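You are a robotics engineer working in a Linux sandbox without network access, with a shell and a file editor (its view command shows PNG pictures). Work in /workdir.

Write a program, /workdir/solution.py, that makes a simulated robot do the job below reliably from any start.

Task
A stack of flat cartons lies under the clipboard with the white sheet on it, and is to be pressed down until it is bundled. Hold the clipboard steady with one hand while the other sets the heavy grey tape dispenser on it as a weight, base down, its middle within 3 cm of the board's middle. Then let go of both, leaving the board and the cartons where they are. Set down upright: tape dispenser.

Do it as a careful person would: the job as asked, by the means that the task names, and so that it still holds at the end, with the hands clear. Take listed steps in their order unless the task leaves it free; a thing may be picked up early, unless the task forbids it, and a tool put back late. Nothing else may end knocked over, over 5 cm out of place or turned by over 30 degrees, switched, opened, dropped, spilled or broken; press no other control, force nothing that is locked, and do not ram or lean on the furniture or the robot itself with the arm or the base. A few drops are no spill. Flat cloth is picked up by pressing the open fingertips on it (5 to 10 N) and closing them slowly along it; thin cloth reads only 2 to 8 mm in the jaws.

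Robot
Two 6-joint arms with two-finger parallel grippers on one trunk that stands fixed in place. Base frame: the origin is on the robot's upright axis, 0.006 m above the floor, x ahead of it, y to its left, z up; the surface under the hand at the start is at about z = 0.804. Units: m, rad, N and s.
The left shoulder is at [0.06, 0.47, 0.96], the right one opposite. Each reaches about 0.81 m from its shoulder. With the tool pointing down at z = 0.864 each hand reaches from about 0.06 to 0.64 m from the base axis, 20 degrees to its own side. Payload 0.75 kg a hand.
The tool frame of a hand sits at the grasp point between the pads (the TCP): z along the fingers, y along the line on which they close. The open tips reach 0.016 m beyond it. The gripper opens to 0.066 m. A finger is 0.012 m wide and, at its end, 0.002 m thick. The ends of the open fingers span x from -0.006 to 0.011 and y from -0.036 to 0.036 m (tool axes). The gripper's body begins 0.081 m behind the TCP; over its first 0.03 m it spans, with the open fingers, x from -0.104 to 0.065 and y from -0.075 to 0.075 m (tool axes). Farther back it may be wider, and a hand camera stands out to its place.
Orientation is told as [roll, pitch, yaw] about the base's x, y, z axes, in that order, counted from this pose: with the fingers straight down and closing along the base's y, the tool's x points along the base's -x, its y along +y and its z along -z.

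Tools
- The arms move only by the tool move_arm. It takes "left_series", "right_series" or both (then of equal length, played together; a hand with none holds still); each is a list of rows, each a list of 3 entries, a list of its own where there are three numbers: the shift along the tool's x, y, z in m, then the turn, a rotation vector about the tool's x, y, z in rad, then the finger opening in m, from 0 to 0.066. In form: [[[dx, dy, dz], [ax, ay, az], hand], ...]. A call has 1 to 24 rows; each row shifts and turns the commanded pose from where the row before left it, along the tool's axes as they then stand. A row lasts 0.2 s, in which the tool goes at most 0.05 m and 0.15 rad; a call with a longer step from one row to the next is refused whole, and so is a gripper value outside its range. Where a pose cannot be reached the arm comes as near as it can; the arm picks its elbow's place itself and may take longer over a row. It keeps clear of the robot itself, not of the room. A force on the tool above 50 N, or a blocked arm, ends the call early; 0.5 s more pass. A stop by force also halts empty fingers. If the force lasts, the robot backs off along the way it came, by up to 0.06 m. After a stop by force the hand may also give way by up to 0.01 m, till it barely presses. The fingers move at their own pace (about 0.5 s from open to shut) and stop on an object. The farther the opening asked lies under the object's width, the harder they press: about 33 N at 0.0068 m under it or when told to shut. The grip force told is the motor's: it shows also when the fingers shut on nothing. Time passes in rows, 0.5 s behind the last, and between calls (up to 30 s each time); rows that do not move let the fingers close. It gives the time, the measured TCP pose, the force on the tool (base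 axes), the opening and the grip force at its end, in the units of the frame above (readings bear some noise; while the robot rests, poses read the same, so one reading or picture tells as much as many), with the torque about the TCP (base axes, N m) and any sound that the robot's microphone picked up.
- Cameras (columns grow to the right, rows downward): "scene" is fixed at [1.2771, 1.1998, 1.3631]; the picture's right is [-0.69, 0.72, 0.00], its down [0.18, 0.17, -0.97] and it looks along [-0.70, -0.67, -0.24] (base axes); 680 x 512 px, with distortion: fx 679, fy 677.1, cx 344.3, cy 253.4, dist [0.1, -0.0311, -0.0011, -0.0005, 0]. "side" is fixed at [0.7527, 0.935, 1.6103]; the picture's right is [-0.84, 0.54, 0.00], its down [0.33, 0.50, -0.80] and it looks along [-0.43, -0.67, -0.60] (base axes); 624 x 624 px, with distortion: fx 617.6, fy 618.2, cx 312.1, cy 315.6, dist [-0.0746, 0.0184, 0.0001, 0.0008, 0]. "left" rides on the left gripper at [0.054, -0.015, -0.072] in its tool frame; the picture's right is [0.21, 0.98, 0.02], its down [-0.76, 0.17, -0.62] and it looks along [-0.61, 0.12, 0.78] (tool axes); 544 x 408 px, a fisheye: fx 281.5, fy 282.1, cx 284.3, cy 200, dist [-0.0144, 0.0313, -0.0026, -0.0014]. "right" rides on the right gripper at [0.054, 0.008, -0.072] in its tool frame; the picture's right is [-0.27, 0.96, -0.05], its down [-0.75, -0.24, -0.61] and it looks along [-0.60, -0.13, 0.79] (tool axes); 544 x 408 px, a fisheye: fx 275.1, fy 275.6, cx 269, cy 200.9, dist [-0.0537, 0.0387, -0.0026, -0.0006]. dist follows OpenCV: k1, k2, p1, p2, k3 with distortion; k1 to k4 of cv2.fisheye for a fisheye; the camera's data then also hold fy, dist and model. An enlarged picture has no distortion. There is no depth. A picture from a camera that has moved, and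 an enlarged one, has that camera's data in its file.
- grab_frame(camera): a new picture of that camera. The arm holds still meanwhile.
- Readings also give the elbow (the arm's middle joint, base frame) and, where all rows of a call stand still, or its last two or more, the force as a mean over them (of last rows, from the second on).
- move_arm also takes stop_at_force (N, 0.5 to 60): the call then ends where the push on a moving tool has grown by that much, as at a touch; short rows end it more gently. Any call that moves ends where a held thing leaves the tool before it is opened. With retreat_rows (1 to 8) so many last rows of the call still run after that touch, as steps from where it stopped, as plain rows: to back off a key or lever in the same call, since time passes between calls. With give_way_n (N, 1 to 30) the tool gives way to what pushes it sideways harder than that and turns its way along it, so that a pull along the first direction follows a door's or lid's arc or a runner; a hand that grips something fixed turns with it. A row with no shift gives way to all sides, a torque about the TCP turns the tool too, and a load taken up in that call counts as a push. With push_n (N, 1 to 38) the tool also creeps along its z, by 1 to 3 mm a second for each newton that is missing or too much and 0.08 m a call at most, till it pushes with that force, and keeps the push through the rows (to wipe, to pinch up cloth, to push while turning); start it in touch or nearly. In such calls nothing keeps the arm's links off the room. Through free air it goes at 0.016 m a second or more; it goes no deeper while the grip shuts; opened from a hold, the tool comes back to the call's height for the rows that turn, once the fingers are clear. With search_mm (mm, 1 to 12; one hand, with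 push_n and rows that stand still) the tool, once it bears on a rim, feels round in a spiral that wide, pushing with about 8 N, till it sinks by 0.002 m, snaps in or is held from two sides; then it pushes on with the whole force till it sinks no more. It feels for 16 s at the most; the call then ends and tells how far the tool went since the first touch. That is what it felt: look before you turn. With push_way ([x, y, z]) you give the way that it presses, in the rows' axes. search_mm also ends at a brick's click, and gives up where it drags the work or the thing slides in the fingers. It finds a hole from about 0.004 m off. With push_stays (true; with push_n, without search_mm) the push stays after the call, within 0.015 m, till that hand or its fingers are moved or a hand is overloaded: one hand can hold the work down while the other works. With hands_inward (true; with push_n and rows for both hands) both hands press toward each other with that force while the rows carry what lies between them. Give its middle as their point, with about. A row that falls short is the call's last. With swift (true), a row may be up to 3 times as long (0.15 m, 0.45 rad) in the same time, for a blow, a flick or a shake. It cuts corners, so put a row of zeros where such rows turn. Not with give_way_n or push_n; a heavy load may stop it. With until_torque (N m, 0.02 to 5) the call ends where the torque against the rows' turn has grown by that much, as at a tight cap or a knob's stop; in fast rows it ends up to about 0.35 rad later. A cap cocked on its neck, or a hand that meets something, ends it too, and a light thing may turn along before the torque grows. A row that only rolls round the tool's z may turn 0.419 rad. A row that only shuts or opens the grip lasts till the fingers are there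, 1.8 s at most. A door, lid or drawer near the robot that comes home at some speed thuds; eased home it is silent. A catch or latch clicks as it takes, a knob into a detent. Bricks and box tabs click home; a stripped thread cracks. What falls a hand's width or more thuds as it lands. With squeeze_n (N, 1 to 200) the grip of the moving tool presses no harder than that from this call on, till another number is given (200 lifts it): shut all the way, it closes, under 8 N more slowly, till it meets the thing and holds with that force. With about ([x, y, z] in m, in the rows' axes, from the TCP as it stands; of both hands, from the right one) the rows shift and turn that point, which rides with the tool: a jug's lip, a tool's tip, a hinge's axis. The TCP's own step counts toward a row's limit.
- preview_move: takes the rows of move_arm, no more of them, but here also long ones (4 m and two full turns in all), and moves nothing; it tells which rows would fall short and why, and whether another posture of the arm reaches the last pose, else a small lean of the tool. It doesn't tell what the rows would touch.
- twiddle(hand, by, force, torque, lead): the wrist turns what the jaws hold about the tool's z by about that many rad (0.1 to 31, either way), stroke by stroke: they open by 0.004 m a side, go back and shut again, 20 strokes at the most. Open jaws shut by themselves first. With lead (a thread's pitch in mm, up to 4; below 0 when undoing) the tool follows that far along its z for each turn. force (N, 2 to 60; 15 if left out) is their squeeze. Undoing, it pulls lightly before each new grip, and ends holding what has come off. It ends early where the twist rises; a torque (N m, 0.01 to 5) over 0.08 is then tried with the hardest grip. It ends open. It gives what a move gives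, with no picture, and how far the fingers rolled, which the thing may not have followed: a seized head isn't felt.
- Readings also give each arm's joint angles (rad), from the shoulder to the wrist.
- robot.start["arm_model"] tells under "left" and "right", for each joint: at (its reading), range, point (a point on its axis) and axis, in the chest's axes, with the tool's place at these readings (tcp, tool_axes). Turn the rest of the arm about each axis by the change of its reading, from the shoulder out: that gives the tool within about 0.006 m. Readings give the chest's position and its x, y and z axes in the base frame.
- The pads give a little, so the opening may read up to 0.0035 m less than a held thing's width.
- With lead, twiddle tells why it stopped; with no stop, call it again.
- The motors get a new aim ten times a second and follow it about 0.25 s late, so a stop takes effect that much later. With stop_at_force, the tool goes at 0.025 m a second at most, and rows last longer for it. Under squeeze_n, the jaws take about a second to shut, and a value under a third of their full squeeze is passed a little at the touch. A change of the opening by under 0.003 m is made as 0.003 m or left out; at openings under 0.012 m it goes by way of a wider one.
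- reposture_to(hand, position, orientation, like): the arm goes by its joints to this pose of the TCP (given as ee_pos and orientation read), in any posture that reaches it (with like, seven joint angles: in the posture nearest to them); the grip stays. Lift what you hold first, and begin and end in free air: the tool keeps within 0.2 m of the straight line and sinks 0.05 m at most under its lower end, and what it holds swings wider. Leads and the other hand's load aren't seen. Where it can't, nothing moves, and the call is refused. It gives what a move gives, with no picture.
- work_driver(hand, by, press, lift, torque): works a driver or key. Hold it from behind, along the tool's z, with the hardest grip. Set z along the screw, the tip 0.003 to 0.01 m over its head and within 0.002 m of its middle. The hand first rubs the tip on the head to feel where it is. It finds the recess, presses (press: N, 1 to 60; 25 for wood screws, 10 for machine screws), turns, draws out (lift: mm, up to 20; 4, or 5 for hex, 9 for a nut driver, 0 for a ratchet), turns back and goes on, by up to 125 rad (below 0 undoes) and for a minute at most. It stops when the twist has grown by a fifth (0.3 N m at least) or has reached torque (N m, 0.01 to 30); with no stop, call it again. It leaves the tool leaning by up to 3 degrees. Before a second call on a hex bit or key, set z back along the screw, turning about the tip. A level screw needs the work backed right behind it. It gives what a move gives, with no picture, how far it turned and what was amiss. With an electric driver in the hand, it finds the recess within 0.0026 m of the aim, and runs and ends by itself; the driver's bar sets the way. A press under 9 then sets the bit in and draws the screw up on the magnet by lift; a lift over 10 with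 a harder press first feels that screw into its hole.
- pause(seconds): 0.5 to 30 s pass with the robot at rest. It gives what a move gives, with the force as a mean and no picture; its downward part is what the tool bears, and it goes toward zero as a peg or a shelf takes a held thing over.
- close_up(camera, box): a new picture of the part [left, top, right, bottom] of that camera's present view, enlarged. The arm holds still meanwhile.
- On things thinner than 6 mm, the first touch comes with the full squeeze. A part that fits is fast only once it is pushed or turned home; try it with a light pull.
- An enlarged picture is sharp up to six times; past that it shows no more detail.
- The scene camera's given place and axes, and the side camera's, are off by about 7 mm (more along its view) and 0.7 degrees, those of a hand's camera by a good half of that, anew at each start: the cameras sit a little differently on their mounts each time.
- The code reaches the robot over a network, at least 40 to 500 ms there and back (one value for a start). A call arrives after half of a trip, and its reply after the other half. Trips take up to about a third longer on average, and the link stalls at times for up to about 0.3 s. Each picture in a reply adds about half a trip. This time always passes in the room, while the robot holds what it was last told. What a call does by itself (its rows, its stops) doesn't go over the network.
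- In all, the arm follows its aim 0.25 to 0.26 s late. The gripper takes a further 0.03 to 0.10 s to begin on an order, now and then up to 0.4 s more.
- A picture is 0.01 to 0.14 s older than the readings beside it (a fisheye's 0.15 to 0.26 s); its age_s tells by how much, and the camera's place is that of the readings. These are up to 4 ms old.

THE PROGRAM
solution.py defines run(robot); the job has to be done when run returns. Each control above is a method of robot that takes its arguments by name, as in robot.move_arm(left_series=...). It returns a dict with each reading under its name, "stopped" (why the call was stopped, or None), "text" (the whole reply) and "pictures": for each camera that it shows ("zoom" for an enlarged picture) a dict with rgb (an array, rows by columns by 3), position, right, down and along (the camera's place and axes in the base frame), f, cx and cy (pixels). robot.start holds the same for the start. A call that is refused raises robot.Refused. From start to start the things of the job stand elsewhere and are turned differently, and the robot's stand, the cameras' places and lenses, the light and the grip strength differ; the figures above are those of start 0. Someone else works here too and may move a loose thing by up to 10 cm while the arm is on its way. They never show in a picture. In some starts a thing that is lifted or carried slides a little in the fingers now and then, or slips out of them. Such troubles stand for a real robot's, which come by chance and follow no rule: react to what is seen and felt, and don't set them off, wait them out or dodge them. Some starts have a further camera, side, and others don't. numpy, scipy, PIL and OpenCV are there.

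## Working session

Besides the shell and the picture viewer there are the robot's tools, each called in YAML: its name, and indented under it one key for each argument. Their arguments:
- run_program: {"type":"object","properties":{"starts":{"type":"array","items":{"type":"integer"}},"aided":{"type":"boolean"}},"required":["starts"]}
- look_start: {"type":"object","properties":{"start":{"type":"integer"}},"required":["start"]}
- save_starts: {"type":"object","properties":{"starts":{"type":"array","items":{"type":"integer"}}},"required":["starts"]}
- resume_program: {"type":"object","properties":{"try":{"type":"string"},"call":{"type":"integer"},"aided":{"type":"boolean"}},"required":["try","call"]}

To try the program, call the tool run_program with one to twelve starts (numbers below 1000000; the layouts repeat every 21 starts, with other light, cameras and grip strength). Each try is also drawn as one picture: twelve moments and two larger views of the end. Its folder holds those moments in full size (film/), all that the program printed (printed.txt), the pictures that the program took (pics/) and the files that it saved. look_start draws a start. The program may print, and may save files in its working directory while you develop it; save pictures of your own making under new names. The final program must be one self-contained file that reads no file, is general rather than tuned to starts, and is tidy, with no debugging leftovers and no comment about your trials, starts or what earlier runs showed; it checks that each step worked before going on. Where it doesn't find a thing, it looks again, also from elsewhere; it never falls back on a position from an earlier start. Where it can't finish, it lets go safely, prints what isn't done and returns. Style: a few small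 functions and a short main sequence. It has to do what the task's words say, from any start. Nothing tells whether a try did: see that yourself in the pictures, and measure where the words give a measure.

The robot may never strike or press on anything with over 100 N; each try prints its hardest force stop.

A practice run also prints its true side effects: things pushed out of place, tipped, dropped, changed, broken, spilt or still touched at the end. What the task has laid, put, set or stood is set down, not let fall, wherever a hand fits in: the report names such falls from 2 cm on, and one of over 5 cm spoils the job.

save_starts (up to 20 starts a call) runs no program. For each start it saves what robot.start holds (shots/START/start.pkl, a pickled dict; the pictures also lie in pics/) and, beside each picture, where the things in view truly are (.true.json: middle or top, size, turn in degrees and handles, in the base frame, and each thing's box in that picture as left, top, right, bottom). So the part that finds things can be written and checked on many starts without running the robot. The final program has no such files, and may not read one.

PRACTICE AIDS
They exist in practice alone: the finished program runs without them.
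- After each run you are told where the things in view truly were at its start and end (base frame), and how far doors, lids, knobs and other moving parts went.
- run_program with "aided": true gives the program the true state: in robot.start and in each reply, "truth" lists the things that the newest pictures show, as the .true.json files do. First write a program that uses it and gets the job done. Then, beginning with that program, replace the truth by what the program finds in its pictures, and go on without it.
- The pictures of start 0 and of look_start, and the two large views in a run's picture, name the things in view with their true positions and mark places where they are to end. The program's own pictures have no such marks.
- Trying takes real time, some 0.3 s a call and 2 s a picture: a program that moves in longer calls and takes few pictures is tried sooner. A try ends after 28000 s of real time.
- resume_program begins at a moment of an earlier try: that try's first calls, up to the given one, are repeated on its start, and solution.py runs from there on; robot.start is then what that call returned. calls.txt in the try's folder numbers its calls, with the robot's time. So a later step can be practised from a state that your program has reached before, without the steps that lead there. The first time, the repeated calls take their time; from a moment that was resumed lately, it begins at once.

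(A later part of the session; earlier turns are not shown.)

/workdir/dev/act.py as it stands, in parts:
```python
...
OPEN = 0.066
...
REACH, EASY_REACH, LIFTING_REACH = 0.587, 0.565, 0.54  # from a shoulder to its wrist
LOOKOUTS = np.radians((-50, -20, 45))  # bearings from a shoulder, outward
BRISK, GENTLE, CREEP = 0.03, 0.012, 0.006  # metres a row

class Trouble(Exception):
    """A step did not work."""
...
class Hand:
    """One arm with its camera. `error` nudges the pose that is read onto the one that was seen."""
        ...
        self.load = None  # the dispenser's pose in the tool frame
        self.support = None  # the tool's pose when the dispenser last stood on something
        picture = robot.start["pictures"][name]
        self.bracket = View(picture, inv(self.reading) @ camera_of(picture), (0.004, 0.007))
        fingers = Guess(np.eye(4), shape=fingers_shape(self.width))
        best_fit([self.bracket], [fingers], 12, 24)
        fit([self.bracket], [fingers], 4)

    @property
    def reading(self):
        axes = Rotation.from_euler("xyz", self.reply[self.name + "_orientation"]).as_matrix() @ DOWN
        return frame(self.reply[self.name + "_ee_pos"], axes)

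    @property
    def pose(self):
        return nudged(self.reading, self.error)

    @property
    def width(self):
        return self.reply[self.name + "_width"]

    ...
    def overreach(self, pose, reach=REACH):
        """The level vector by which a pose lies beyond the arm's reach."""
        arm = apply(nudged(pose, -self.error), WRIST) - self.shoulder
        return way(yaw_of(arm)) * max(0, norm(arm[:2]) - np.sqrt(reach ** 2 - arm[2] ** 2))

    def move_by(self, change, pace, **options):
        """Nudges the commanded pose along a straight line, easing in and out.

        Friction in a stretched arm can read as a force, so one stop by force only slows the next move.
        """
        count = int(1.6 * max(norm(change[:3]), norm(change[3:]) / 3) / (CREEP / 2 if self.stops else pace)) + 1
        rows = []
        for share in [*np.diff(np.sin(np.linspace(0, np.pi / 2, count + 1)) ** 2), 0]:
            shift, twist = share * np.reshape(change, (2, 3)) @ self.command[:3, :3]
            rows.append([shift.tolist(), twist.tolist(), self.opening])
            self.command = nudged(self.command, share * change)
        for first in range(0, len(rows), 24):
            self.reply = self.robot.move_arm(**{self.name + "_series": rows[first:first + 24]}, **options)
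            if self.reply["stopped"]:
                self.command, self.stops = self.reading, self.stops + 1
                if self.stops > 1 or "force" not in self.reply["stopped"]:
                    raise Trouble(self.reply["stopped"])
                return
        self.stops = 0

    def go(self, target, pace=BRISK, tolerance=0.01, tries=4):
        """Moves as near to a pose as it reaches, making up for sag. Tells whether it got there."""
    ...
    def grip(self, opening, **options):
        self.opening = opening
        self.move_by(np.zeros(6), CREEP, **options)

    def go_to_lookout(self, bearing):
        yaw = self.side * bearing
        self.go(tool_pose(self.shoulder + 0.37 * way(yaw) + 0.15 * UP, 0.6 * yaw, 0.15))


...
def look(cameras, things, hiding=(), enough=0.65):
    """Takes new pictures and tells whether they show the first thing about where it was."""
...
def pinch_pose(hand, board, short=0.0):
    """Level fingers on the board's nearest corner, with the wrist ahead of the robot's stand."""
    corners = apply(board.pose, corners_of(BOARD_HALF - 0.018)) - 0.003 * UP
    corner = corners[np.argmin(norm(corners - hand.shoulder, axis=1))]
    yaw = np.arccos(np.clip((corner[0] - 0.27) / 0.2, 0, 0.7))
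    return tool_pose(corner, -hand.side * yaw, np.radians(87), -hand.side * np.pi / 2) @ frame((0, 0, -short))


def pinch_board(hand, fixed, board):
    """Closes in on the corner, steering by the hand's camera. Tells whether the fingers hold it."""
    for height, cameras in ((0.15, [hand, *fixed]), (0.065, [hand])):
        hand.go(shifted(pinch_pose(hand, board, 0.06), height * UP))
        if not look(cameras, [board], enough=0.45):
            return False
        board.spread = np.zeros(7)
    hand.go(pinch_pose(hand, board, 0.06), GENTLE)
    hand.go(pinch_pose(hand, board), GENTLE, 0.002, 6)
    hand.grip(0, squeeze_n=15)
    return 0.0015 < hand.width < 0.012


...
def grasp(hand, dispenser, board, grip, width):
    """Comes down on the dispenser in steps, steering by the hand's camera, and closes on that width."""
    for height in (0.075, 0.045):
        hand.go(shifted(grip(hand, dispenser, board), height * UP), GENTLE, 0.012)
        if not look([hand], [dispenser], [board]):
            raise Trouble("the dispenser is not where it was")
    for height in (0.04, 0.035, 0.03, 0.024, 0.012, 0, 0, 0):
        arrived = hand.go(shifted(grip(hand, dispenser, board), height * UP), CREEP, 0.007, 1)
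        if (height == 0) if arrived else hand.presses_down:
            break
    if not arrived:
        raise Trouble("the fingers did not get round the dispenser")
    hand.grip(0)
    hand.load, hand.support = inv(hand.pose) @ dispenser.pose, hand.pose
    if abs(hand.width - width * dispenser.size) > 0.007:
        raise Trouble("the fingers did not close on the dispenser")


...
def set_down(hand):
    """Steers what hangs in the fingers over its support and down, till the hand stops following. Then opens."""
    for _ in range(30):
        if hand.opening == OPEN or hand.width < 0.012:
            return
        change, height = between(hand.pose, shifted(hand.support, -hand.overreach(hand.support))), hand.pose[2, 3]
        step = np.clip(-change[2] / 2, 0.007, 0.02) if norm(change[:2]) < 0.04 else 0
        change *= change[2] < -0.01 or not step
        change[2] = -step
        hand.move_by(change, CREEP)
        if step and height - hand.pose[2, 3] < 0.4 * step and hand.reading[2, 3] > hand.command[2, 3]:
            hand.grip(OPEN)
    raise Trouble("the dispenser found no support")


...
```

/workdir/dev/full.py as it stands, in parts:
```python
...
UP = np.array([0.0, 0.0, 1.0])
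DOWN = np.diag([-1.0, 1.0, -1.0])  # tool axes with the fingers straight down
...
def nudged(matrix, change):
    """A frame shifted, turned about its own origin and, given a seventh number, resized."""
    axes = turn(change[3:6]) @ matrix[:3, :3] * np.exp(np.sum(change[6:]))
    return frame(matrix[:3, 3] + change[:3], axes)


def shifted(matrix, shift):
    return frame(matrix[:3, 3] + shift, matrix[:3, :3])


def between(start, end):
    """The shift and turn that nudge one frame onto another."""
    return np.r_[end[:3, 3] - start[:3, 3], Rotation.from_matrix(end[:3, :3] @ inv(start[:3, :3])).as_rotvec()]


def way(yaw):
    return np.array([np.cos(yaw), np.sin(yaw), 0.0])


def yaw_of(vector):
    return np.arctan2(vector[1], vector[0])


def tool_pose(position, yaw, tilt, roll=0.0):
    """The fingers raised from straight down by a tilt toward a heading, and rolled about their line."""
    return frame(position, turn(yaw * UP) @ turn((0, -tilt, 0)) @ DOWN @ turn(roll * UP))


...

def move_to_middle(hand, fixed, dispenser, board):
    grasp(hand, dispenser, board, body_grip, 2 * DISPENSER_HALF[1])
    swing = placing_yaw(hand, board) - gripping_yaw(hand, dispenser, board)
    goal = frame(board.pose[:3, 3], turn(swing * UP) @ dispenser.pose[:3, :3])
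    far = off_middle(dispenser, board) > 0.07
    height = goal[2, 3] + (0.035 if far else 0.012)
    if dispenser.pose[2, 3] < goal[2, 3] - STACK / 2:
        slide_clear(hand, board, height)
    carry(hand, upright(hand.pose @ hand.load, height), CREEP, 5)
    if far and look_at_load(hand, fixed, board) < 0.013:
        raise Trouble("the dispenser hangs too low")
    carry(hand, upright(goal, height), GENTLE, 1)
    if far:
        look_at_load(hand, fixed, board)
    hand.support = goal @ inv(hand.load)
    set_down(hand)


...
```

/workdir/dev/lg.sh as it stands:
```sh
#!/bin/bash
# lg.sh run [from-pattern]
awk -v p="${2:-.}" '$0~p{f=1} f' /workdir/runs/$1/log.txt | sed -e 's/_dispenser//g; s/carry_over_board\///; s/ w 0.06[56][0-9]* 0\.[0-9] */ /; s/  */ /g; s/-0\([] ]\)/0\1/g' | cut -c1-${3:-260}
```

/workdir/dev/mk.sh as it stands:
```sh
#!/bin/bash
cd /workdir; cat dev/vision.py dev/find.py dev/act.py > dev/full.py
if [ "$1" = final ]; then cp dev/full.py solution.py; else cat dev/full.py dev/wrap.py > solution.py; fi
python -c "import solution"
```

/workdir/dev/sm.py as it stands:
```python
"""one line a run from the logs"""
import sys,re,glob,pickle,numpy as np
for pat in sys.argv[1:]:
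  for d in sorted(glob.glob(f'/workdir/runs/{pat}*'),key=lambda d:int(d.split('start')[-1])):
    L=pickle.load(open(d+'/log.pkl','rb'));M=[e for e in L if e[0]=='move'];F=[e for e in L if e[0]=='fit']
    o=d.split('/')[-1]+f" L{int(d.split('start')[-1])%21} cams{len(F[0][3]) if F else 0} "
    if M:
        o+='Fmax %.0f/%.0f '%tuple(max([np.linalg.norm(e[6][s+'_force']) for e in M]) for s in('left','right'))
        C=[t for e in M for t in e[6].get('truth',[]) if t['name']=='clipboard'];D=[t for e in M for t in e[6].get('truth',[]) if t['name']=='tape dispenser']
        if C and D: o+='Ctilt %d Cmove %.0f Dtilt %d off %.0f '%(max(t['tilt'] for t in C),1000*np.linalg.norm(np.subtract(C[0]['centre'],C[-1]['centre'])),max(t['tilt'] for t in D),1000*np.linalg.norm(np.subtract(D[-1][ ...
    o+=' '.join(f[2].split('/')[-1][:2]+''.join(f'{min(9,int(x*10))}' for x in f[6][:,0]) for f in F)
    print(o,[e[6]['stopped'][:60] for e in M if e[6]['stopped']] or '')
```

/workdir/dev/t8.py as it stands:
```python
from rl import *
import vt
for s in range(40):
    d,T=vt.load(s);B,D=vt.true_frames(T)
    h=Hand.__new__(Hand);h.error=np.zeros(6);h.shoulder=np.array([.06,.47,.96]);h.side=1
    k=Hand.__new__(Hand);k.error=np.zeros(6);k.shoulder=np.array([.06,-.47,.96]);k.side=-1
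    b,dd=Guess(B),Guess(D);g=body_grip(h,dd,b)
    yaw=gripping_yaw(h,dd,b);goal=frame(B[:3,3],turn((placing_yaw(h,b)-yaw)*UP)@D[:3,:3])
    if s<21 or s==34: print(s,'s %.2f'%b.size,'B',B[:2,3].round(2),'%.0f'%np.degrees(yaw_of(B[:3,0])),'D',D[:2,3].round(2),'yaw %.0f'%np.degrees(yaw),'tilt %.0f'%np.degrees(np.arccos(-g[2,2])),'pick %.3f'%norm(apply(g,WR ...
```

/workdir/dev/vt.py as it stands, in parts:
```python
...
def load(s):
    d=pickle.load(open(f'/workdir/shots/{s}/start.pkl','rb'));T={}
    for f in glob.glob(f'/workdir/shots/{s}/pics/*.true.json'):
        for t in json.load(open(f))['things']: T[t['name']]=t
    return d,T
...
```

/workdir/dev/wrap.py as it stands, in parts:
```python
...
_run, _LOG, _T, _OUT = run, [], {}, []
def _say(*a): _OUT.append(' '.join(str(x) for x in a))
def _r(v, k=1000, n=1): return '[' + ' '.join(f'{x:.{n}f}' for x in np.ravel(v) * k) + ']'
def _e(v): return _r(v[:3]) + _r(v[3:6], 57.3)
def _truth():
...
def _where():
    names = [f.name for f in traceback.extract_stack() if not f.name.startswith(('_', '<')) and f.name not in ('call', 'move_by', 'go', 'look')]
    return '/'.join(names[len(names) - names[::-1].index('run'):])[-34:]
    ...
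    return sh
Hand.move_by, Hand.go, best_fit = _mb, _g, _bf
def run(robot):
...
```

```bash
cd /workdir && python - <<'E'
import pickle,numpy as np,glob
L=pickle.load(open('runs/012_start10/log.pkl','rb'))
M=[e for e in L if e[0]=='move']
print(M[0][6]['text']); print(M[0][6].keys())
for e in M[:6]: print(e[1],e[6]['right_joint angles'],e[6]['stopped'])
d=pickle.load(open('shots/10/start.pkl','rb'));print(d['right_joint angles'],d['right_ee_pos'],d['right_orientation']);print(d['arm_model']['right'])
for r in sorted(glob.glob('runs/01[012]*')):
    M=[e for e in pickle.load(open(r+'/log.pkl','rb')) if e[0]=='move']
    R=[e for e in M if e[2]=='right']
    if R: print(r[5:],R[0][6]['right_joint angles'],[e[6]['right_joint angles'] for e in R if e[6]['right_width']<.02][:1],sum('out of reach' in e[6]['text'] for e in M))
E
```

```text
time: 21.9
left_ee_pos: [0.4125, 0.2844, 1.009]
left_orientation: [0.004, 0.011, 0.0]
left_force: [-4.2, 1.3, -2.0]
left_wrist_torque: [-0.14, -0.2, -0.01]
left_width: 0.066
left_gripper_force: 0.0
left_joint angles: [0.485, 0.148, 0.0, 1.553, 0.002, 1.45, 0.483]
left_elbow: [0.1511, 0.422, 1.2481]
right_ee_pos: [0.3355, -0.1241, 0.9606]
right_orientation: [0.883, -0.19, -0.491]
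right_force: [8.7, 11.7, -2.6]
right_wrist_torque: [-0.13, 0.17, 0.15]
right_width: 0.066
right_gripper_force: 0.0
right_joint angles: [0.883, -0.051, 0.0, 2.255, 0.705, 0.052, 0.593]
right_elbow: [0.0879, -0.4361, 1.263]
right hand out of reach, approached as far as the arm can: row 1 (row 1: the arm can't take that pose from this posture; short by 0.004 m and 0.035 rad)
right joints allow a turn about the tool's z of: [2.967, -3.84]
chest position: [-0.0001, -0.0001, 0.96]
chest axes: [[1.0, 0.0, 0.0], [0.0, 1.0, 0.0], [0.0, 0.0, 1.0]]
dict_keys(['stopped', 'text', 'time', 'left_ee_pos', 'left_orientation', 'left_force', 'left_wrist_torque', 'left_width', 'left_gripper_force', 'left_joint angles', 'left_elbow', 'right_ee_pos', 'right_orientation', 'right_force', 'right_wrist_torque', 'right_width', 'right_gripper_force', 'right_joint angles', 'right_elbow', 'right hand out of reach, approached as far as the arm can', "right joints allow a turn about the tool's z of", 'chest position', 'chest axes', 'truth'])
6 [0.883, -0.051, 0.0, 2.255, 0.705, 0.052, 0.593] None
7 [0.883, -0.052, 0.0, 2.262, 0.935, 0.035, 0.375] None
8 [0.679, 0.112, 0.0, 2.52, 2.969, 1.023, -1.532] None
9 [0.534, 0.079, 0.0, 2.672, 2.78, 1.11, -1.445] None
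13 [0.119, 0.543, 0.0, 2.847, 2.311, 1.695, -1.719] None
14 [0.119, 0.555, 0.0, 2.847, 2.309, 1.702, -1.728] None
[1.079, 0.438, 0.0, 1.093, 0.0, 1.625, 1.079] [0.2858, -0.0487, 1.019] [-0.014, 0.005, 0.0]
{'at': [1.07914, 0.43755, 0.0, 1.09293, -0.00087, 1.62577, 1.07844], 'range': [[-3.05433, 3.05433], [-1.81514, 1.22173], [0.0, 0.0], [0.03491, 3.10669], [-3.05433, 3.05433], [-1.8326, 2.19911], [-3.05433, 3.05433]], 'point': [[0.06, -0.47, -0.048], [0.06, -0.47, 0.0], [0.06, -0.47, 0.0], [0.1455, -0.3104, 0.2465], [0.2398, -0.1342, 0.2546], [0.287, -0.0461, 0.2586], [0.2863, -0.0475, 0.1539]], 'axis': [[0.0, 0.0, 1.0], [-0.8816, 0.4721, 0.0], [0.0, 0.0, 0.0], [-0.8816, 0.4721, 0.0], [0.4717, 0.8808, 0.0403], [-0.8816, 0.4721, -0.0008], [-0.0062, -0.0133, -0.9999]], 'slides': [False, False, False, False, False, False, False], 'tcp': [0.2858, -0.0488, 0.0589], 'tool_axes': [[-1.0, 0.0001, 0.0054], [0.0001, 0.9999, -0.0133], [-0.0054, -0.0133, -0.9999]]}
010_start0 [0.379, -0.26, 0.0, 2.548, 2.524, 0.784, -1.145] [] 0
010_start16 [0.602, -0.141, 0.0, 2.482, 2.978, 0.74, -1.435] [[0.583, 0.536, 0.0, 2.393, 2.8, 1.25, -1.477]] 0
010_start2 [0.579, 0.23, 0.0, 2.609, 2.876, 1.206, -1.539] [[0.567, 0.934, 0.0, 2.257, 2.691, 1.56, -1.609]] 0
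010_start20 [-0.086, -0.145, 0.0, 2.468, 2.044, 1.054, -0.913] [[0.024, 0.49, 0.0, 2.419, 2.314, 1.365, -1.445]] 0
010_start3 [0.267, 0.206, 0.0, 2.642, 2.218, 1.367, -1.312] [[0.382, 0.906, 0.0, 2.372, 2.375, 1.595, -1.628]] 0
010_start7 [0.405, 0.054, 0.0, 2.641, 2.672, 1.065, -1.363] [[0.511, 0.862, 0.0, 2.335, 2.834, 1.632, -1.567]] 0
011_start0 [0.344, -0.333, 0.0, 2.604, 2.477, 0.782, -1.103] [[0.459, 0.422, 0.0, 2.499, 2.775, 1.304, -1.524]] 0
011_start11 [0.904, -0.031, 0.0, 1.464, -0.051, 1.583, 0.375] [[0.538, 0.532, 0.0, 2.372, 2.944, 1.34, -1.435]] 0
011_start12 [0.456, -0.248, 0.0, 2.541, 2.606, 0.817, -1.218] [[0.527, 0.417, 0.0, 2.426, 2.939, 1.203, -1.541]] 0
011_start17 [0.398, -0.216, 0.0, 2.539, 2.635, 0.756, -1.241] [[0.459, 0.508, 0.0, 2.393, 2.716, 1.267, -1.515]] 0
011_start19 [0.384, 0.115, 0.0, 2.663, 2.653, 1.232, -1.354] [[0.494, 0.834, 0.0, 2.327, 2.908, 1.553, -1.539]] 0
011_start4 [0.574, 0.173, 0.0, 2.649, 2.841, 1.227, -1.435] [[0.656, 0.897, 0.0, 2.265, 3.047, 1.566, -1.539]] 0
011_start5 [0.506, 0.072, 0.0, 2.705, 2.904, 1.141, -1.522] [[0.51, 0.873, 0.0, 2.34, 2.702, 1.562, -1.607]] 0
011_start6 [0.745, 0.3, 0.0, 2.396, 3.056, 1.115, -1.527] [[0.73, 0.853, 0.0, 2.138, 3.058, 1.354, -1.548]] 14
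012_start10 [0.883, -0.051, 0.0, 2.255, 0.705, 0.052, 0.593] [[0.119, 0.562, 0.0, 2.847, 2.307, 1.707, -1.733]] 68
012_start14 [0.447, 0.037, 0.0, 2.658, 2.527, 1.169, -1.391] [[0.548, 0.798, 0.0, 2.353, 2.663, 1.525, -1.644]] 0
012_start15 [0.307, 0.122, 0.0, 2.73, 2.665, 1.326, -1.478] [[0.375, 0.845, 0.0, 2.41, 2.74, 1.578, -1.655]] 4
012_start17 [0.398, -0.216, 0.0, 2.538, 2.628, 0.754, -1.232] [[0.456, 0.508, 0.0, 2.391, 2.709, 1.267, -1.513]] 0
012_start18 [0.49, 0.257, 0.0, 2.634, 2.779, 1.267, -1.489] [[0.6, 0.958, 0.0, 2.197, 2.955, 1.587, -1.588]] 0
012_start8 [0.22, 0.183, 0.0, 2.721, 2.494, 1.332, -1.426] [[0.422, 0.904, 0.0, 2.34, 2.812, 1.655, -1.62]] 0
012_start9 [0.185, 0.042, 0.0, 2.735, 2.313, 1.222, -1.375] [[0.36, 0.857, 0.0, 2.384, 2.44, 1.607, -1.665]] 0
```

```bash
cd /workdir && dev/lg.sh 012_start15 weigh_down 330 | sed 's/weigh_down\///; s/move_to_middle/mtm/; s/hand out of reach, approached as far as the arm can//' | head -64
```

```text
18 51s l locate by [209 129 -162] at [550.6 215.2 880.0] miss[-1.7 -2.1 2.9][8.3 -2.5 -0.4] lag [-2 -2 3] F [-21 9 -1] 
 FIT 19 locate [0.86 0.97] views [-1.4 -2.2 -3.3][1.5 1.6 -1.3] things [550.6 150.4 717.1]y-105.6 t0.0 s0.973 [524.0 -115.4 810.5]y-95.8 t0.0 s0.973 
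21 63s l mtm/grasp by [5 -48 -54] at [556.1 164.8 822.3] miss[1.4 -0.0 -0.7][1.2 3.6 -4.0] lag [0 -2 2] F [-27 6 6] T[541 72 753] y-106.0 t0
 FIT 22 mtm/grasp [0.43] views [0.5 4.4 -18.0][1.2 -4.3 0.7] things [544.7 101.7 717.1]y-118.3 t0.0 s0.973 
23 65s l let_go/grip by [0 0 0] at [556.1 164.8 822.3] lag [0 -2 2] F [-27 6 6] 
24 69s l let_go by [0 0 100] at [554.1 166.6 899.9] miss[-2.0 1.8 -22.4][0.4 2.2 0.3] lag [-2 0 -20] F [-6 0 -8] 
25 70s l let_go by [2 -2 22] at [557.1 166.1 921.3] miss[1.0 1.3 -1.0][-0.1 0.3 0.1] lag [-1 1 -21] F [-1 0 -8] 
26 74s l locate by [1 46 -44] at [557.1 211.4 881.3] miss[-0.6 -0.3 4.3][-1.6 -3.9 -3.4] lag [-2 1 -17] F [28 -10 -1] 
 FIT 27 locate [0.35 0.96] views [1.4 1.2 -0.3][0.6 0.0 -0.8] things [556.5 128.4 717.1]y-105.6 t0.0 s0.973 [524.0 -115.4 810.5]y-95.8 t0.0 s0.973 
31 84s l locate by [-31 -66 -4] at [528.0 146.4 897.4] miss[1.4 1.0 20.4][-0.2 -2.1 0.6] lag [0 2 3] F [-25 14 -4] 
32 85s l locate by [-1 -1 -20] at [526.3 143.8 876.4] miss[-0.3 -1.6 -0.6][0.3 -0.1 0.4] lag [-1 0 3] F [-25 13 -2] 
 FIT 33 locate [0.92 0.97] views [-1.0 -1.1 -2.6][-0.3 -0.8 -0.3] things [540.5 71.9 717.1]y-105.7 t0.0 s0.973 [524.0 -115.4 810.5]y-95.8 t0.0 s0.973 
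35 96s l mtm/grasp by [19 -56 -51] at [544.0 84.7 823.0] miss[-0.6 -1.7 -0.1][1.5 3.1 -3.8] lag [-1 -2 3] F [-29 10 6] 
 FIT 36 mtm/grasp [0.84] views [-0.9 -0.6 -13.5][-1.1 0.4 -0.0] things [551.0 78.0 717.1]y-105.6 t0.0 s0.973 
37 99s l mtm/grasp by [12 8 -16] at [553.9 92.2 784.8] miss[-1.1 -0.3 -8.2][-0.4 0.6 -0.4] lag [-2 -2 -6] F [12 -5 -2] 
 FIT 38 mtm/grasp [0.69] views [-0.1 0.1 1.2][1.1 -1.1 0.0] things [552.6 77.3 717.1]y-106.2 t0.0 s0.973 
39 101s l mtm/grasp by [3 -1 2] at [558.1 91.4 794.8] miss[1.3 -0.3 6.7][0.1 -0.9 0.1] lag [-1 -2 1] F [-27 9 5] 
40 103s l mtm/grasp by [-1 0 -12] at [557.6 91.7 784.3] miss[0.8 -0.0 1.2][-0.2 0.1 0.1] lag [0 -2 2] F [-28 10 7] 
41 104s l mtm/grasp by [-1 0 -6] at [556.9 91.9 778.6] miss[0.1 0.2 0.5][0.0 0.2 -0.1] lag [0 -2 3] F [-27 11 7] 
42 106s l mtm/grasp by [0 0 -7] at [558.6 91.6 772.5] miss[1.8 -0.1 0.4][-0.2 -0.2 0.1] lag [2 -2 3] F [10 -3 0] 
43 108s l mtm/grasp by [-2 0 -12] at [555.2 93.2 762.6] miss[-1.6 1.5 2.5][-0.1 -0.1 0.1] lag [0 -1 6] F [-17 6 7] 
44 109s l mtm/grasp by [2 -1 -15] at [555.2 93.2 762.6] miss[-1.6 1.5 14.5][-0.1 -0.1 0.1] lag [-2 1 20] F [-16 7 7] ['left : row 1 (row 1: joint 2 at its end (1 is at the shoulder); short by 0.004 m and 0.0 rad)'] 
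45 110s l mtm/grasp by [2 -1 -15] at [554.7 92.9 762.1] miss[-2.1 1.2 14.0][0.0 -0.1 0.0] lag [-4 2 34] F [-1 1 5] ['left : row 2 (row 2: joint 2 at its end (1 is at the shoulder); short by 0.005 m and 0.0 rad)'] 
46 111s l mtm/grasp by [2 -1 -14] at [553.0 94.3 754.5] miss[-3.8 2.6 6.4][0.3 -0.1 0.5] lag [-7 5 41] F [14 -4 -1] ['left : row 2 (row 2: joint 2 at its end (1 is at the shoulder); short by 0.006 m and 0.0 rad)'] 
47 112s l let_go/grip by [0 0 0] at [553.0 94.3 754.5] lag [-7 5 41] F [14 -4 -1] 
48 116s l let_go by [0 0 100] at [550.8 95.3 835.2] miss[-2.2 1.0 -19.3][0.6 1.1 0.4] lag [-10 6 21] F [27 -10 -9] T[538 73 753] y-104.0 t0
49 117s l let_go by [2 -1 19] at [550.4 95.1 849.5] miss[-2.6 0.8 -5.0][0.5 1.2 0.0] lag [-12 6 16] F [-2 0 -8] 
50 121s l locate by [-27 64 28] at [524.6 158.7 884.1] miss[1.4 -0.2 7.0][-1.5 -4.2 -0.8] lag [-11 6 23] F [10 -5 -6] 
 FIT 51 locate [0.94 0.97] views [1.0 -0.3 12.2][0.2 0.7 0.1] things [537.2 73.1 717.1]y-104.3 t0.0 s0.973 [524.0 -115.4 810.5]y-95.8 t0.0 s0.973 
53 132s l mtm/grasp by [15 -71 -73] at [541.6 83.8 842.8] miss[0.8 -3.8 19.7][0.5 1.4 -2.5] lag [-10 2 43] F [-26 9 4] 
54 133s l mtm/grasp by [-1 4 -20] at [541.5 87.0 821.9] miss[0.7 -0.6 -1.2][-0.4 -0.0 -0.6] lag [-9 2 42] F [11 -4 0] 
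 FIT 55 mtm/grasp [0.85] views [-1.2 -0.4 -12.2][-0.5 -1.4 -0.0] things [550.7 77.9 717.1]y-104.4 t0.0 s0.973 
56 136s l mtm/grasp by [14 6 -17] at [554.4 93.0 793.9] miss[-0.0 0.6 0.8][-0.3 -0.5 0.8] lag [-9 2 43] F [-26 8 6] 
 FIT 57 mtm/grasp [0.66] views [0.1 0.0 0.3][-0.4 0.2 0.0] things [550.1 78.1 717.1]y-104.6 t0.0 s0.973 
58 138s l mtm/grasp by [-1 0 -6] at [554.0 93.3 788.7] miss[0.1 0.7 0.6][0.1 -0.1 0.1] lag [-9 3 43] F [-28 9 7] 
59 140s l mtm/grasp by [0 -1 -6] at [553.7 93.2 782.8] miss[-0.2 0.6 -0.3][0.3 0.2 0.1] lag [-10 4 43] F [-27 9 8] 
60 141s l mtm/grasp by [0 -1 -5] at [554.9 92.0 778.3] miss[1.0 -0.6 0.2][0.0 0.2 -0.4] lag [-9 3 43] F [-27 10 8] 
61 142s l mtm/grasp by [-1 1 -6] at [555.7 92.1 773.7] miss[1.8 -0.5 1.6][-0.2 -0.5 -0.1] lag [-7 2 45] F [10 -3 2] 
62 144s l mtm/grasp by [-2 1 -14] at [554.4 92.9 763.4] miss[0.5 0.3 3.3][-0.1 -0.5 0.1] lag [-6 3 48] F [8 -2 3] 
63 146s l mtm/grasp by [0 0 -15] at [551.3 93.7 749.9] miss[-2.6 1.1 1.8][0.0 0.5 0.4] lag [-9 4 50] F [11 -3 1] ['left : row 4 (row 4: joint 2 at its end (1 is at the shoulder); short by 0.005 m and 0.0 rad)'] 
64 147s l igh_down/mtm/grasp/grip by [0 0 0] at [552.1 94.1 749.9] lag [-8 4 50] F [17 -3 -1] w 0.0558 32.2 T[536 74 753] y-104.0 t0
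65 152s l n/mtm/slide_clear/carry by [-2 61 3] at [540.2 139.9 744.1] miss[-10.1 -14.7 -8.8][-0.9 0.1 -2.1] lag [-18 -11 41] F [20 -14 -1] w 0.0558 32.9 T[521 114 753] y-104.0 t0 C[526 -113 814] y174.0 t0
66 154s l n/mtm/slide_clear/carry by [10 15 9] at [546.2 160.1 743.3] miss[-4.1 5.5 -9.6][0.7 1.1 -0.0] lag [-22 -5 32] F [20 -10 -6] w 0.056 32.9 T[527 133 754] y-103.0 t1
68 163s l mtm/carry by [-1 0 135] at [551.0 171.5 859.6] miss[5.4 11.0 -18.7][1.4 1.4 2.1] lag [-17 6 13] F [17 -6 -15] w 0.0558 32.9 T[536 144 869] y-100.0 t2
69 165s l mtm/carry by [-5 -11 19] at [546.1 163.3 874.9] miss[0.5 2.8 -3.4][0.7 1.1 0.0] lag [-16 9 10] F [-2 2 -16] w 0.0558 32.7 T[531 135 884] y-102.0 t2
 FIT 71 h_down/mtm/look_at_load [0.66 0.86 0.95 1.00] views [5.2 0.9 1.6][0.1 0.2 -0.3] [-1.6 1.8 0.7][-0.2 -0.1 -0.0] things [527.7 135.8 847.6]y-101.9 t1.7 s0.973 [524.0 -115.4 810.5]y-95.8 t0.0 s0.973 
73 177s l mtm/carry by [-32 -248 -2] at [521.3 -83.7 896.7] miss[7.2 0.6 23.4][-0.6 -7.5 -0.7] lag [-9 9 33] F [-7 22 3] w 0.0558 32.7 T[522 -116 924] y-52.0 t10
 FIT 75 h_down/mtm/look_at_load [0.81 0.87 0.91 0.97] views [-5.3 -1.9 -1.3][-0.1 -0.2 0.2] [0.2 -1.7 -1.7][0.1 0.1 -0.0] things [523.8 -119.6 888.7]y-51.9 t8.7 s0.973 [524.0 -115.4 810.5]y-95.8 t0.0 s0.973 
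76 183s l mtm/set_down by [1 4 -20] at [520.7 -82.5 875.3] lag [-11 6 32] F [-22 24 -4] w 0.0558 33.1 T[525 -113 899] y-51.0 t2
77 186s l mtm/set_down by [2 3 -20] at [524.0 -81.9 863.4] lag [-10 4 40] F [4 -5 1] w 0.0558 33.1 T[528 -112 887] y-52.0 t1
78 188s l mtm/set_down by [-1 2 -20] at [523.9 -77.8 843.1] lag [-9 6 40] F [4 -5 2] w 0.0558 32.4 T[527 -109 866] y-52.0 t2
79 189s l mtm/set_down by [-1 -2 -12] at [522.4 -78.0 827.4] lag [-9 8 36] F [-5 7 0] w 0.0558 33.5 T[526 -109 850] y-52.0 t2
80 191s l mtm/set_down by [0 0 -7] at [522.6 -78.2 822.5] lag [-9 7 38] F [0 2 2] w 0.0558 33.1 T[526 -109 846] y-52.0 t2
81 192s l mtm/set_down by [0 0 -7] at [523.7 -79.0 820.7] lag [-8 7 43] F [-18 19 5] w 0.0558 33.2 T[526 -110 844] y-52.0 t1
82 193s l _down/mtm/set_down/grip by [0 0 0] at [522.8 -81.0 822.3] lag [-9 5 45] F [-15 13 4] T[527 -110 844] y-52.0 t0 C[526 -114 814] y174.0 t0
83 195s l let_go/grip by [0 0 0] at [522.8 -81.1 822.3] lag [-9 5 45] F [-15 12 5] 
84 198s l let_go by [0 0 100] at [522.3 -77.9 893.2] miss[-0.5 3.2 -29.1][1.6 0.9 0.4] lag [-9 8 16] F [-3 4 -9] 
85 200s l let_go by [1 -3 29] at [523.8 -81.5 922.5] miss[1.0 -0.4 0.2][0.3 0.4 0.5] lag [-8 7 16] F [-1 3 -10] 
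86 204s l locate by [-121 110 48] at [401.6 24.6 979.7] miss[-1.5 -4.4 9.2][2.1 -4.9 3.2] lag [-10 3 25] F [-1 3 -10] 
 FIT 87 locate [0.72 1.00] views [1.7 -2.8 14.0][-0.5 -0.5 1.1] things [522.8 -109.6 810.5]y-51.8 t0.0 s0.973 [524.0 -115.4 810.5]y-95.8 t0.0 s0.973 
88 207s r let_go/grip by [0 0 0] at [418.0 -243.0 809.2] lag [-3 1 -6] F [-6 0 -10] 
89 210s r let_go by [-49 -50 3] at [377.4 -289.4 823.7] miss[8.2 3.7 11.2][0.6 -1.9 -0.1] lag [5 5 5] F [8 3 3] 
90 211s r let_go by [-8 -4 -11] at [369.3 -293.6 812.7] miss[0.1 -0.5 0.2][0.1 -0.3 -0.0] lag [5 4 5] F [9 3 3] 
91 215s r let_go by [0 0 100] at [366.0 -295.8 904.0] miss[-3.3 -2.2 -8.7][-0.2 1.2 0.0] lag [2 2 -3] F [4 1 -19] 
```

```bash
cd /workdir && python - <<'E'
s=open('dev/act.py').read()
def rep(a,b):
    global s
    assert s.count(a)==1,a
    s=s.replace(a,b)
rep('''LOOKOUTS =''','''FOREARM, LOWEST_ELBOW = 0.3, (0.3, 0.056)  # out and up from the shoulder, at that joint's end stop
WRIST_DOWN, WRIST_UP = (0, 1.5, 0), (-0.4, -1.1, 1.7)  # the last three joint angles, roughly
LOOKOUTS =''')
rep('''    @property
    def presses_down(self):
        return self.reply[self.name + "_force"][2] > 12
''','''    @property
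    def push(self):
        """How hard the hand presses down, in newtons that include the joints' friction."""
        return self.reply[self.name + "_force"][2]
''')
rep('''        return way(yaw_of(arm)) * max(0, norm(arm[:2]) - np.sqrt(reach ** 2 - arm[2] ** 2))
''','''        rises = np.array([arm[2], min(0, arm[2] - LOWEST_ELBOW[1])])
        spans = np.sqrt(np.maximum(0, np.square([reach, FOREARM]) - rises ** 2)) + (0, LOWEST_ELBOW[0])
        return way(yaw_of(arm)) * max(0, norm(arm[:2]) - spans.min())
''')
rep('''        rows = []
''','''        rows, sag = [], between(self.command, self.reading)
''')
rep('''                return
        self.stops = 0
''','''                return
            if self.name + " hand out of reach" in self.reply["text"]:
                self.command = nudged(self.reading, -sag)
                break
        self.stops = 0
''')
rep('''    def go_to_lookout(self, bearing):
        yaw = self.side * bearing
        self.go(tool_pose(self.shoulder + 0.37 * way(yaw) + 0.15 * UP, 0.6 * yaw, 0.15))
''','''    def swing_to(self, target, wrist):
        """Goes through free air by the joints, which lets the wrist pass from one posture to the other."""
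        command = nudged(target, -self.error)
        self.reply = self.robot.reposture_to(
            hand=self.name, position=command[:3, 3].tolist(),
            orientation=Rotation.from_matrix(command[:3, :3] @ DOWN).as_euler("xyz").tolist(),
            like=[*self.reply[self.name + "_joint angles"][:4], *wrist])
        self.command = self.reading if self.reply["stopped"] else command
        if self.reply["stopped"]:
            raise Trouble(self.reply["stopped"])

    def go_to_lookout(self, bearing):
        yaw = self.side * bearing
        self.swing_to(tool_pose(self.shoulder + 0.37 * way(yaw) + 0.15 * UP, 0.6 * yaw, 0.15), WRIST_DOWN)
''')
rep('''    for height, cameras in ((0.15, [hand, *fixed]), (0.065, [hand])):
''','''    hand.swing_to(shifted(pinch_pose(hand, board, 0.06), 0.2 * UP), WRIST_UP)
    for height, cameras in ((0.15, [hand, *fixed]), (0.065, [hand])):
''')
rep('''    hand.go(pinch_pose(hand, board, 0.06), GENTLE)
''','''    if not hand.go(pinch_pose(hand, board, 0.06), GENTLE):
        return False
''')
rep('''    for height in (0.075, 0.045):
        hand.go(shifted(grip(hand, dispenser, board), height * UP), GENTLE, 0.012)
        if not look([hand], [dispenser], [board]):
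''','''    for height, enough in ((0.075, 0.6), (0.045, 0.5)):
        hand.go(shifted(grip(hand, dispenser, board), height * UP), GENTLE, 0.012)
        if not look([hand], [dispenser], [board], enough):
''')
rep('''else hand.presses_down:''','''else hand.push > FIRM_TOUCH:''')
rep('''BRISK, GENTLE, CREEP =''','''LIGHT_TOUCH, FIRM_TOUCH = 3, 12  # newtons
BRISK, GENTLE, CREEP =''')
a=s.index('        change, height = between(hand.pose, shifted(hand.support'); b=s.index('    raise Trouble("the dispenser found no support")')
s=s[:a]+'''        change, height = between(hand.pose, shifted(hand.support, -hand.overreach(hand.support))), hand.pose[2, 3]
        near, above = change[2] > -0.01, norm(change[:2]) < 0.04
        step = np.clip(-change[2] / 2, 0.007, 0.02) if above else 0
        change *= not (near and above)
        change[2] = -step
        hand.move_by(change, CREEP)
        if above and height - hand.pose[2, 3] < 0.4 * step and hand.push > (LIGHT_TOUCH if near else FIRM_TOUCH):
            hand.grip(OPEN)
'''+s[b:]
open('dev/act.py','w').write(s)
w=open('dev/wrap.py').read()
w=w.replace("Hand.move_by, Hand.go, best_fit = _mb, _g, _bf","""_swing = Hand.swing_to
def _sw(self, target, wrist):
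    try: _swing(self, target, wrist)
    finally:
        r = self.reply
        _say(_T['n'], f"{r['time']:.0f}s", self.name[0], _where(), 'SWING at', _r(self.pose[:3, 3]), 'miss' + _e(between(target, self.pose)), r[self.name + '_joint angles'], r['stopped'] or '', _truth())
        _LOG.append(('move', _T['n'], self.name, self.command, self.reading, self.error, {k: v for k, v in r.items() if k != 'pictures'}))
Hand.move_by, Hand.go, best_fit, Hand.swing_to = _mb, _g, _bf, _sw""")
open('dev/wrap.py','w').write(w)
m=open('dev/sm.py').read()
m=m.replace("print(o,[","print(o,'OOR%d'%sum('out of reach' in e[6]['text'] for e in M),[")
open('dev/sm.py','w').write(m)
E
dev/mk.sh; python dev/t8.py | cut -c1-120 | head -3
```

```text
0 s 1.08 B [ 0.53 -0.07] -92 D [0.55 0.17] yaw -105 tilt 50 pick 0.547 short 0.000 out 0.041 pinch 0.246 ['scene', 'righ
1 s 0.96 B [ 0.48 -0.08] -95 D [0.53 0.17] yaw -111 tilt 40 pick 0.551 short 0.000 out 0.000 pinch 0.266 ['scene', 'righ
2 s 0.92 B [ 0.49 -0.05] -91 D [0.47 0.11] yaw -98 tilt 35 pick 0.493 short 0.000 out 0.078 pinch 0.304 ['scene', 'right
```

run_program:
  starts: [10,27,36,13]
  aided: true

```text
start 10: the program ran to its end; ended at 170 s after 79 calls; force stops 1, the hardest at 53 N; side effects: tape dispenser is still touched; picture: runs/013_start10/film.png
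truly, at the start (base frame, m): tape dispenser middle [0.375, 0.253, 0.722], turned -86.0 degrees; clipboard middle [0.487, 0.004, 0.781], turned -176.0 degrees; blue screen cloth middle [0.325, 0.399, 0.692], its own corners [[0.392, 0.478, 0.692], [0.25, 0.466, 0.692], [0.261, 0.325, 0.692], [0.402, 0.336, 0.691]], 100% lying open; puzzle box middle [0.487, 0.004, 0.721], turned -176.0 degrees; telephone flash key middle [0.55, 0.473, 0.722], slid to -0.0 (shut 0.0, open 0.002); telephone hash key middle [0.577, 0.47, 0.722], slid to -0.0 (shut 0.0, open 0.002); telephone redial key middle [0.548, 0.502, 0.722], slid to -0.0 (shut 0.0, open 0.002); telephone number zero key middle [0.575, 0.489, 0.722], slid to -0.0 (shut 0.0, open 0.002); telephone number nine key middle [0.595, 0.472, 0.722], slid to -0.0 (shut 0.0, open 0.002); coiled handset cord middle [0.413, 0.534, 0.702]; telephone number eight key middle [0.594, 0.491, 0.722], slid to -0.0 (shut 0.0, open 0.002); telephone star key middle [0.574, 0.508, 0.722], slid to -0.0 (shut 0.0, open 0.002); telephone number six key middle [0.614, 0.473, 0.722], slid to -0.0 (shut 0.0, open 0.002); telephone number seven key middle [0.592, 0.51, 0.722], slid to -0.0 (shut 0.0, open 0.002); telephone number five key middle [0.612, 0.492, 0.722], slid to -0.0 (shut 0.0, open 0.002); telephone number three key middle [0.632, 0.474, 0.722], slid to -0.0 (shut 0.0, open 0.002)
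truly, at the end (base frame, m): tape dispenser middle [0.359, 0.326, 0.949], turned -87.0 degrees; clipboard middle [0.487, 0.004, 0.781], turned -176.0 degrees; computer mouse middle [0.494, -0.245, 0.705], turned -80.0 degrees; left mouse button middle [0.513, -0.228, 0.708], slid to -0.0 (shut 0.0, open 0.001); mouse wheel middle [0.518, -0.241, 0.71], turned to 0.0 degrees (shut 0.0, open 360.0); right mouse button middle [0.518, -0.255, 0.709], slid to -0.0 (shut 0.0, open 0.001); second binder clip lever middle [0.471, -0.366, 0.711], turned to -0.0 degrees (shut 0.0, open 38.0); binder clip middle [0.47, -0.361, 0.701], turned 10.0 degrees; puzzle box middle [0.487, 0.004, 0.721], turned -176.0 degrees; black dish middle [0.489, -0.364, 0.709], turned -176.0 degrees; first binder clip lever middle [0.508, -0.362, 0.711], turned to -0.0 degrees (shut 0.0, open 38.0); blue screen cloth middle [0.324, 0.399, 0.692], its own corners [[0.392, 0.477, 0.692], [0.25, 0.466, 0.692], [0.261, 0.326, 0.692], [0.4, 0.337, 0.691]], 100% lying open; binder clip middle [0.51, -0.367, 0.701], turned -168.0 degrees; keyboard tick key middle [0.209, -0.334, 0.627], slid to -0.0 (shut 0.0, open 0.003); keyboard tab key middle [0.191, -0.339, 0.626], slid to -0.0 (shut 0.0, open 0.003); coiled handset cord middle [0.413, 0.534, 0.702]
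truly, parts that move: telephone flash key slides from 0 (shut) to 2 (open) mm: -0 at the start, -0 to -0 on the way, -0 at the end; telephone hash key slides from 0 (shut) to 2 (open) mm: -0 at the start, -0 to -0 on the way, -0 at the end; telephone redial key slides from 0 (shut) to 2 (open) mm: -0 at the start, -0 to -0 on the way, -0 at the end; telephone number zero key slides from 0 (shut) to 2 (open) mm: -0 at the start, -0 to -0 on the way, -0 at the end; telephone number nine key slides from 0 (shut) to 2 (open) mm: -0 at the start, -0 to -0 on the way, -0 at the end; telephone number eight key slides from 0 (shut) to 2 (open) mm: -0 at the start, -0 to -0 on the way, -0 at the end; telephone star key slides from 0 (shut) to 2 (open) mm: -0 at the start, -0 to -0 on the way, -0 at the end; telephone number six key slides from 0 (shut) to 2 (open) mm: -0 at the start, -0 to -0 on the way, -0 at the end
Starting over: stopped in row 17 (left hand): the held thing left the tool; the commanded pose is now the measured one
The clipboard is not weighed down as asked: the dispenser was not found standing upright

start 27: the program ran to its end; ended at 134 s after 58 calls; force stops 0; side effects: none; picture: runs/013_start27/film.png
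truly, at the start (base frame, m): tape dispenser middle [0.591, 0.304, 0.741], turned -91.0 degrees; clipboard middle [0.524, 0.043, 0.801], turned -177.0 degrees; puzzle box middle [0.524, 0.043, 0.74], turned -177.0 degrees; blue screen cloth middle [0.365, 0.449, 0.71], its own corners [[0.435, 0.529, 0.71], [0.289, 0.519, 0.709], [0.298, 0.375, 0.71], [0.443, 0.384, 0.709]], 100% lying open; computer mouse middle [0.527, -0.211, 0.724], turned -81.0 degrees; left mouse button middle [0.547, -0.194, 0.727], slid to -0.0 (shut 0.0, open 0.001)
truly, at the end (base frame, m): tape dispenser middle [0.525, 0.044, 0.83], turned -44.0 degrees; clipboard middle [0.524, 0.043, 0.801], turned -177.0 degrees; computer mouse middle [0.527, -0.211, 0.724], turned -81.0 degrees; left mouse button middle [0.547, -0.194, 0.727], slid to -0.0 (shut 0.0, open 0.001); mouse wheel middle [0.552, -0.207, 0.728], turned to 0.0 degrees (shut 0.0, open 360.0); right mouse button middle [0.551, -0.222, 0.727], slid to -0.0 (shut 0.0, open 0.001); puzzle box middle [0.524, 0.043, 0.74], turned -177.0 degrees; second binder clip lever middle [0.501, -0.334, 0.729], turned to -0.0 degrees (shut 0.0, open 38.0); binder clip middle [0.5, -0.329, 0.719], turned 9.0 degrees; black dish middle [0.52, -0.333, 0.727], turned -177.0 degrees; first binder clip lever middle [0.54, -0.331, 0.729], turned to -0.0 degrees (shut 0.0, open 38.0); binder clip middle [0.541, -0.336, 0.719], turned -169.0 degrees; keyboard esc key middle [0.258, -0.297, 0.645], slid to -0.0 (shut 0.0, open 0.003); keyboard tick key middle [0.234, -0.297, 0.643], slid to -0.0 (shut 0.0, open 0.003); keyboard f one key middle [0.258, -0.333, 0.645], slid to -0.0 (shut 0.0, open 0.003); keyboard one key middle [0.235, -0.315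, 0.643], slid to -0.0 (shut 0.0, open 0.003)
truly, parts that move: left mouse button slides from 0 (shut) to 1 (open) mm: -0 at the start, -0 to -0 on the way, -0 at the end; mouse wheel turns from 0 (shut) to 360 (open) degrees: 0 at the start, 0 to 0 on the way, 0 at the end; right mouse button slides from 0 (shut) to 1 (open) mm: -0 at the start, -0 to -0 on the way, -0 at the end; second binder clip lever turns from 0 (shut) to 38 (open) degrees: -0 at the start, -0 to -0 on the way, -0 at the end; first binder clip lever turns from 0 (shut) to 38 (open) degrees: -0 at the start, -0 to -0 on the way, -0 at the end; keyboard esc key slides from 0 (shut) to 3 (open) mm: -0 at the start, -0 to -0 on the way, -0 at the end; keyboard tick key slides from 0 (shut) to 3 (open) mm: -0 at the start, -0 to -0 on the way, -0 at the end; keyboard f one key slides from 0 (shut) to 3 (open) mm: -0 at the start, -0 to -0 on the way, -0 at the end
Done: the dispenser stands 1 mm from the board's middle.

start 36: the program ran to its end; ended at 256 s after 115 calls; force stops 2, the hardest at 50 N; side effects: none; picture: runs/013_start36/film.png
truly, at the start (base frame, m): tape dispenser middle [0.551, 0.149, 0.753], turned -106.0 degrees; clipboard middle [0.525, -0.114, 0.814], turned 174.0 degrees; puzzle box middle [0.525, -0.114, 0.752], turned 174.0 degrees; left mouse button middle [0.51, -0.356, 0.738], slid to -0.0 (shut 0.0, open 0.001); computer mouse middle [0.488, -0.37, 0.735], turned -90.0 degrees; mouse wheel middle [0.514, -0.37, 0.74], turned to 0.0 degrees (shut 0.0, open 360.0); blue screen cloth middle [0.428, 0.319, 0.722], its own corners [[0.511, 0.388, 0.722], [0.363, 0.401, 0.721], [0.35, 0.255, 0.721], [0.496, 0.241, 0.721]], 100%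 lying open; right mouse button middle [0.511, -0.384, 0.739], slid to -0.0 (shut 0.0, open 0.001); second binder clip lever middle [0.443, -0.49, 0.741], turned to -0.0 degrees (shut 0.0, open 38.0); binder clip middle [0.443, -0.484, 0.731], turned 0.0 degrees; black dish middle [0.462, -0.491, 0.739], turned 174.0 degrees; first binder clip lever middle [0.482, -0.492, 0.741], turned to -0.0 degrees (shut 0.0, open 38.0); red jar lid middle [0.711, 0.242, 0.813], turned -116.0 degrees; top desk drawer middle [0.513, 0.045, 0.591], slid to 0.0 (shut 0.0, open 0.367)
truly, at the end (base frame, m): tape dispenser middle [0.525, -0.111, 0.844], turned -52.0 degrees; clipboard middle [0.525, -0.114, 0.814], turned 174.0 degrees; computer mouse middle [0.488, -0.37, 0.735], turned -90.0 degrees; left mouse button middle [0.51, -0.356, 0.738], slid to -0.0 (shut 0.0, open 0.001); puzzle box middle [0.524, -0.114, 0.752], turned 174.0 degrees; black dish middle [0.462, -0.491, 0.739], turned 174.0 degrees; first binder clip lever middle [0.482, -0.492, 0.741], turned to -0.0 degrees (shut 0.0, open 38.0); binder clip middle [0.483, -0.498, 0.731], turned -178.0 degrees; keyboard esc key middle [0.204, -0.414, 0.655], slid to -0.0 (shut 0.0, open 0.003); keyboard tick key middle [0.181, -0.411, 0.654], slid to -0.0 (shut 0.0, open 0.003); keyboard f one key middle [0.199, -0.451, 0.655], slid to -0.0 (shut 0.0, open 0.003); keyboard one key middle [0.178, -0.429, 0.654], slid to -0.0 (shut 0.0, open 0.003); keyboard tab key middle [0.162, -0.413, 0.652], slid to -0.0 (shut 0.0, open 0.003); keyboard f two key middle [0.197, -0.469, 0.655], slid to -0.0 (shut 0.0, open 0.003); keyboard two key middle [0.175, -0.447, 0.654], slid to -0.0 (shut 0.0, open 0.003); keyboard q key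 middle [0.158, -0.436, 0.652], slid to -0.0 (shut 0.0, open 0.003)
truly, parts that move: left mouse button slides from 0 (shut) to 1 (open) mm: -0 at the start, -0 to -0 on the way, -0 at the end; mouse wheel turns from 0 (shut) to 360 (open) degrees: 0 at the start, 0 to 0 on the way, 0 at the end; right mouse button slides from 0 (shut) to 1 (open) mm: -0 at the start, -0 to -0 on the way, -0 at the end; second binder clip lever turns from 0 (shut) to 38 (open) degrees: -0 at the start, -0 to -0 on the way, -0 at the end; first binder clip lever turns from 0 (shut) to 38 (open) degrees: -0 at the start, -0 to -0 on the way, -0 at the end; top desk drawer slides from 0 (shut) to 367 (open) mm: 0 at the start, 0 to 0 on the way, 0 at the end; keyboard esc key slides from 0 (shut) to 3 (open) mm: -0 at the start, -0 to -0 on the way, -0 at the end; keyboard tick key slides from 0 (shut) to 3 (open) mm: -0 at the start, -0 to -0 on the way, -0 at the end
Starting over: the dispenser is not where it was
Starting over: stopped in row 9 (left hand): the held thing left the tool; the commanded pose is now the measured one
Done: the dispenser stands 1 mm from the board's middle.

start 13: the program ran to its end; ended at 25 s after 8 calls; force stops 0; side effects: none; picture: runs/013_start13/film.png
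truly, at the start (base frame, m): tape dispenser middle [0.039, 0.99, 0.802], turned -17.0 degrees; clipboard middle [0.38, 0.878, 0.866], turned -93.0 degrees; red jar lid middle [0.076, 0.755, 0.866], turned 64.0 degrees; white jar middle [0.076, 0.755, 0.819], turned 64.0 degrees; puzzle box middle [0.38, 0.878, 0.801], turned -93.0 degrees; blue screen cloth middle [-0.075, 0.753, 0.768], its own corners [[-0.153, 0.838, 0.768], [-0.16, 0.679, 0.768], [-0.003, 0.673, 0.768], [0.004, 0.829, 0.767]], 100% lying open
truly, at the end (base frame, m): tape dispenser middle [0.039, 0.99, 0.802], turned -17.0 degrees; clipboard middle [0.38, 0.878, 0.866], turned -93.0 degrees; red jar lid middle [0.076, 0.755, 0.866], turned 64.0 degrees; white jar middle [0.076, 0.755, 0.819], turned 64.0 degrees; puzzle box middle [0.38, 0.878, 0.801], turned -93.0 degrees
The clipboard is not weighed down as asked: the right hand cannot reach the clipboard to hold it steady
```

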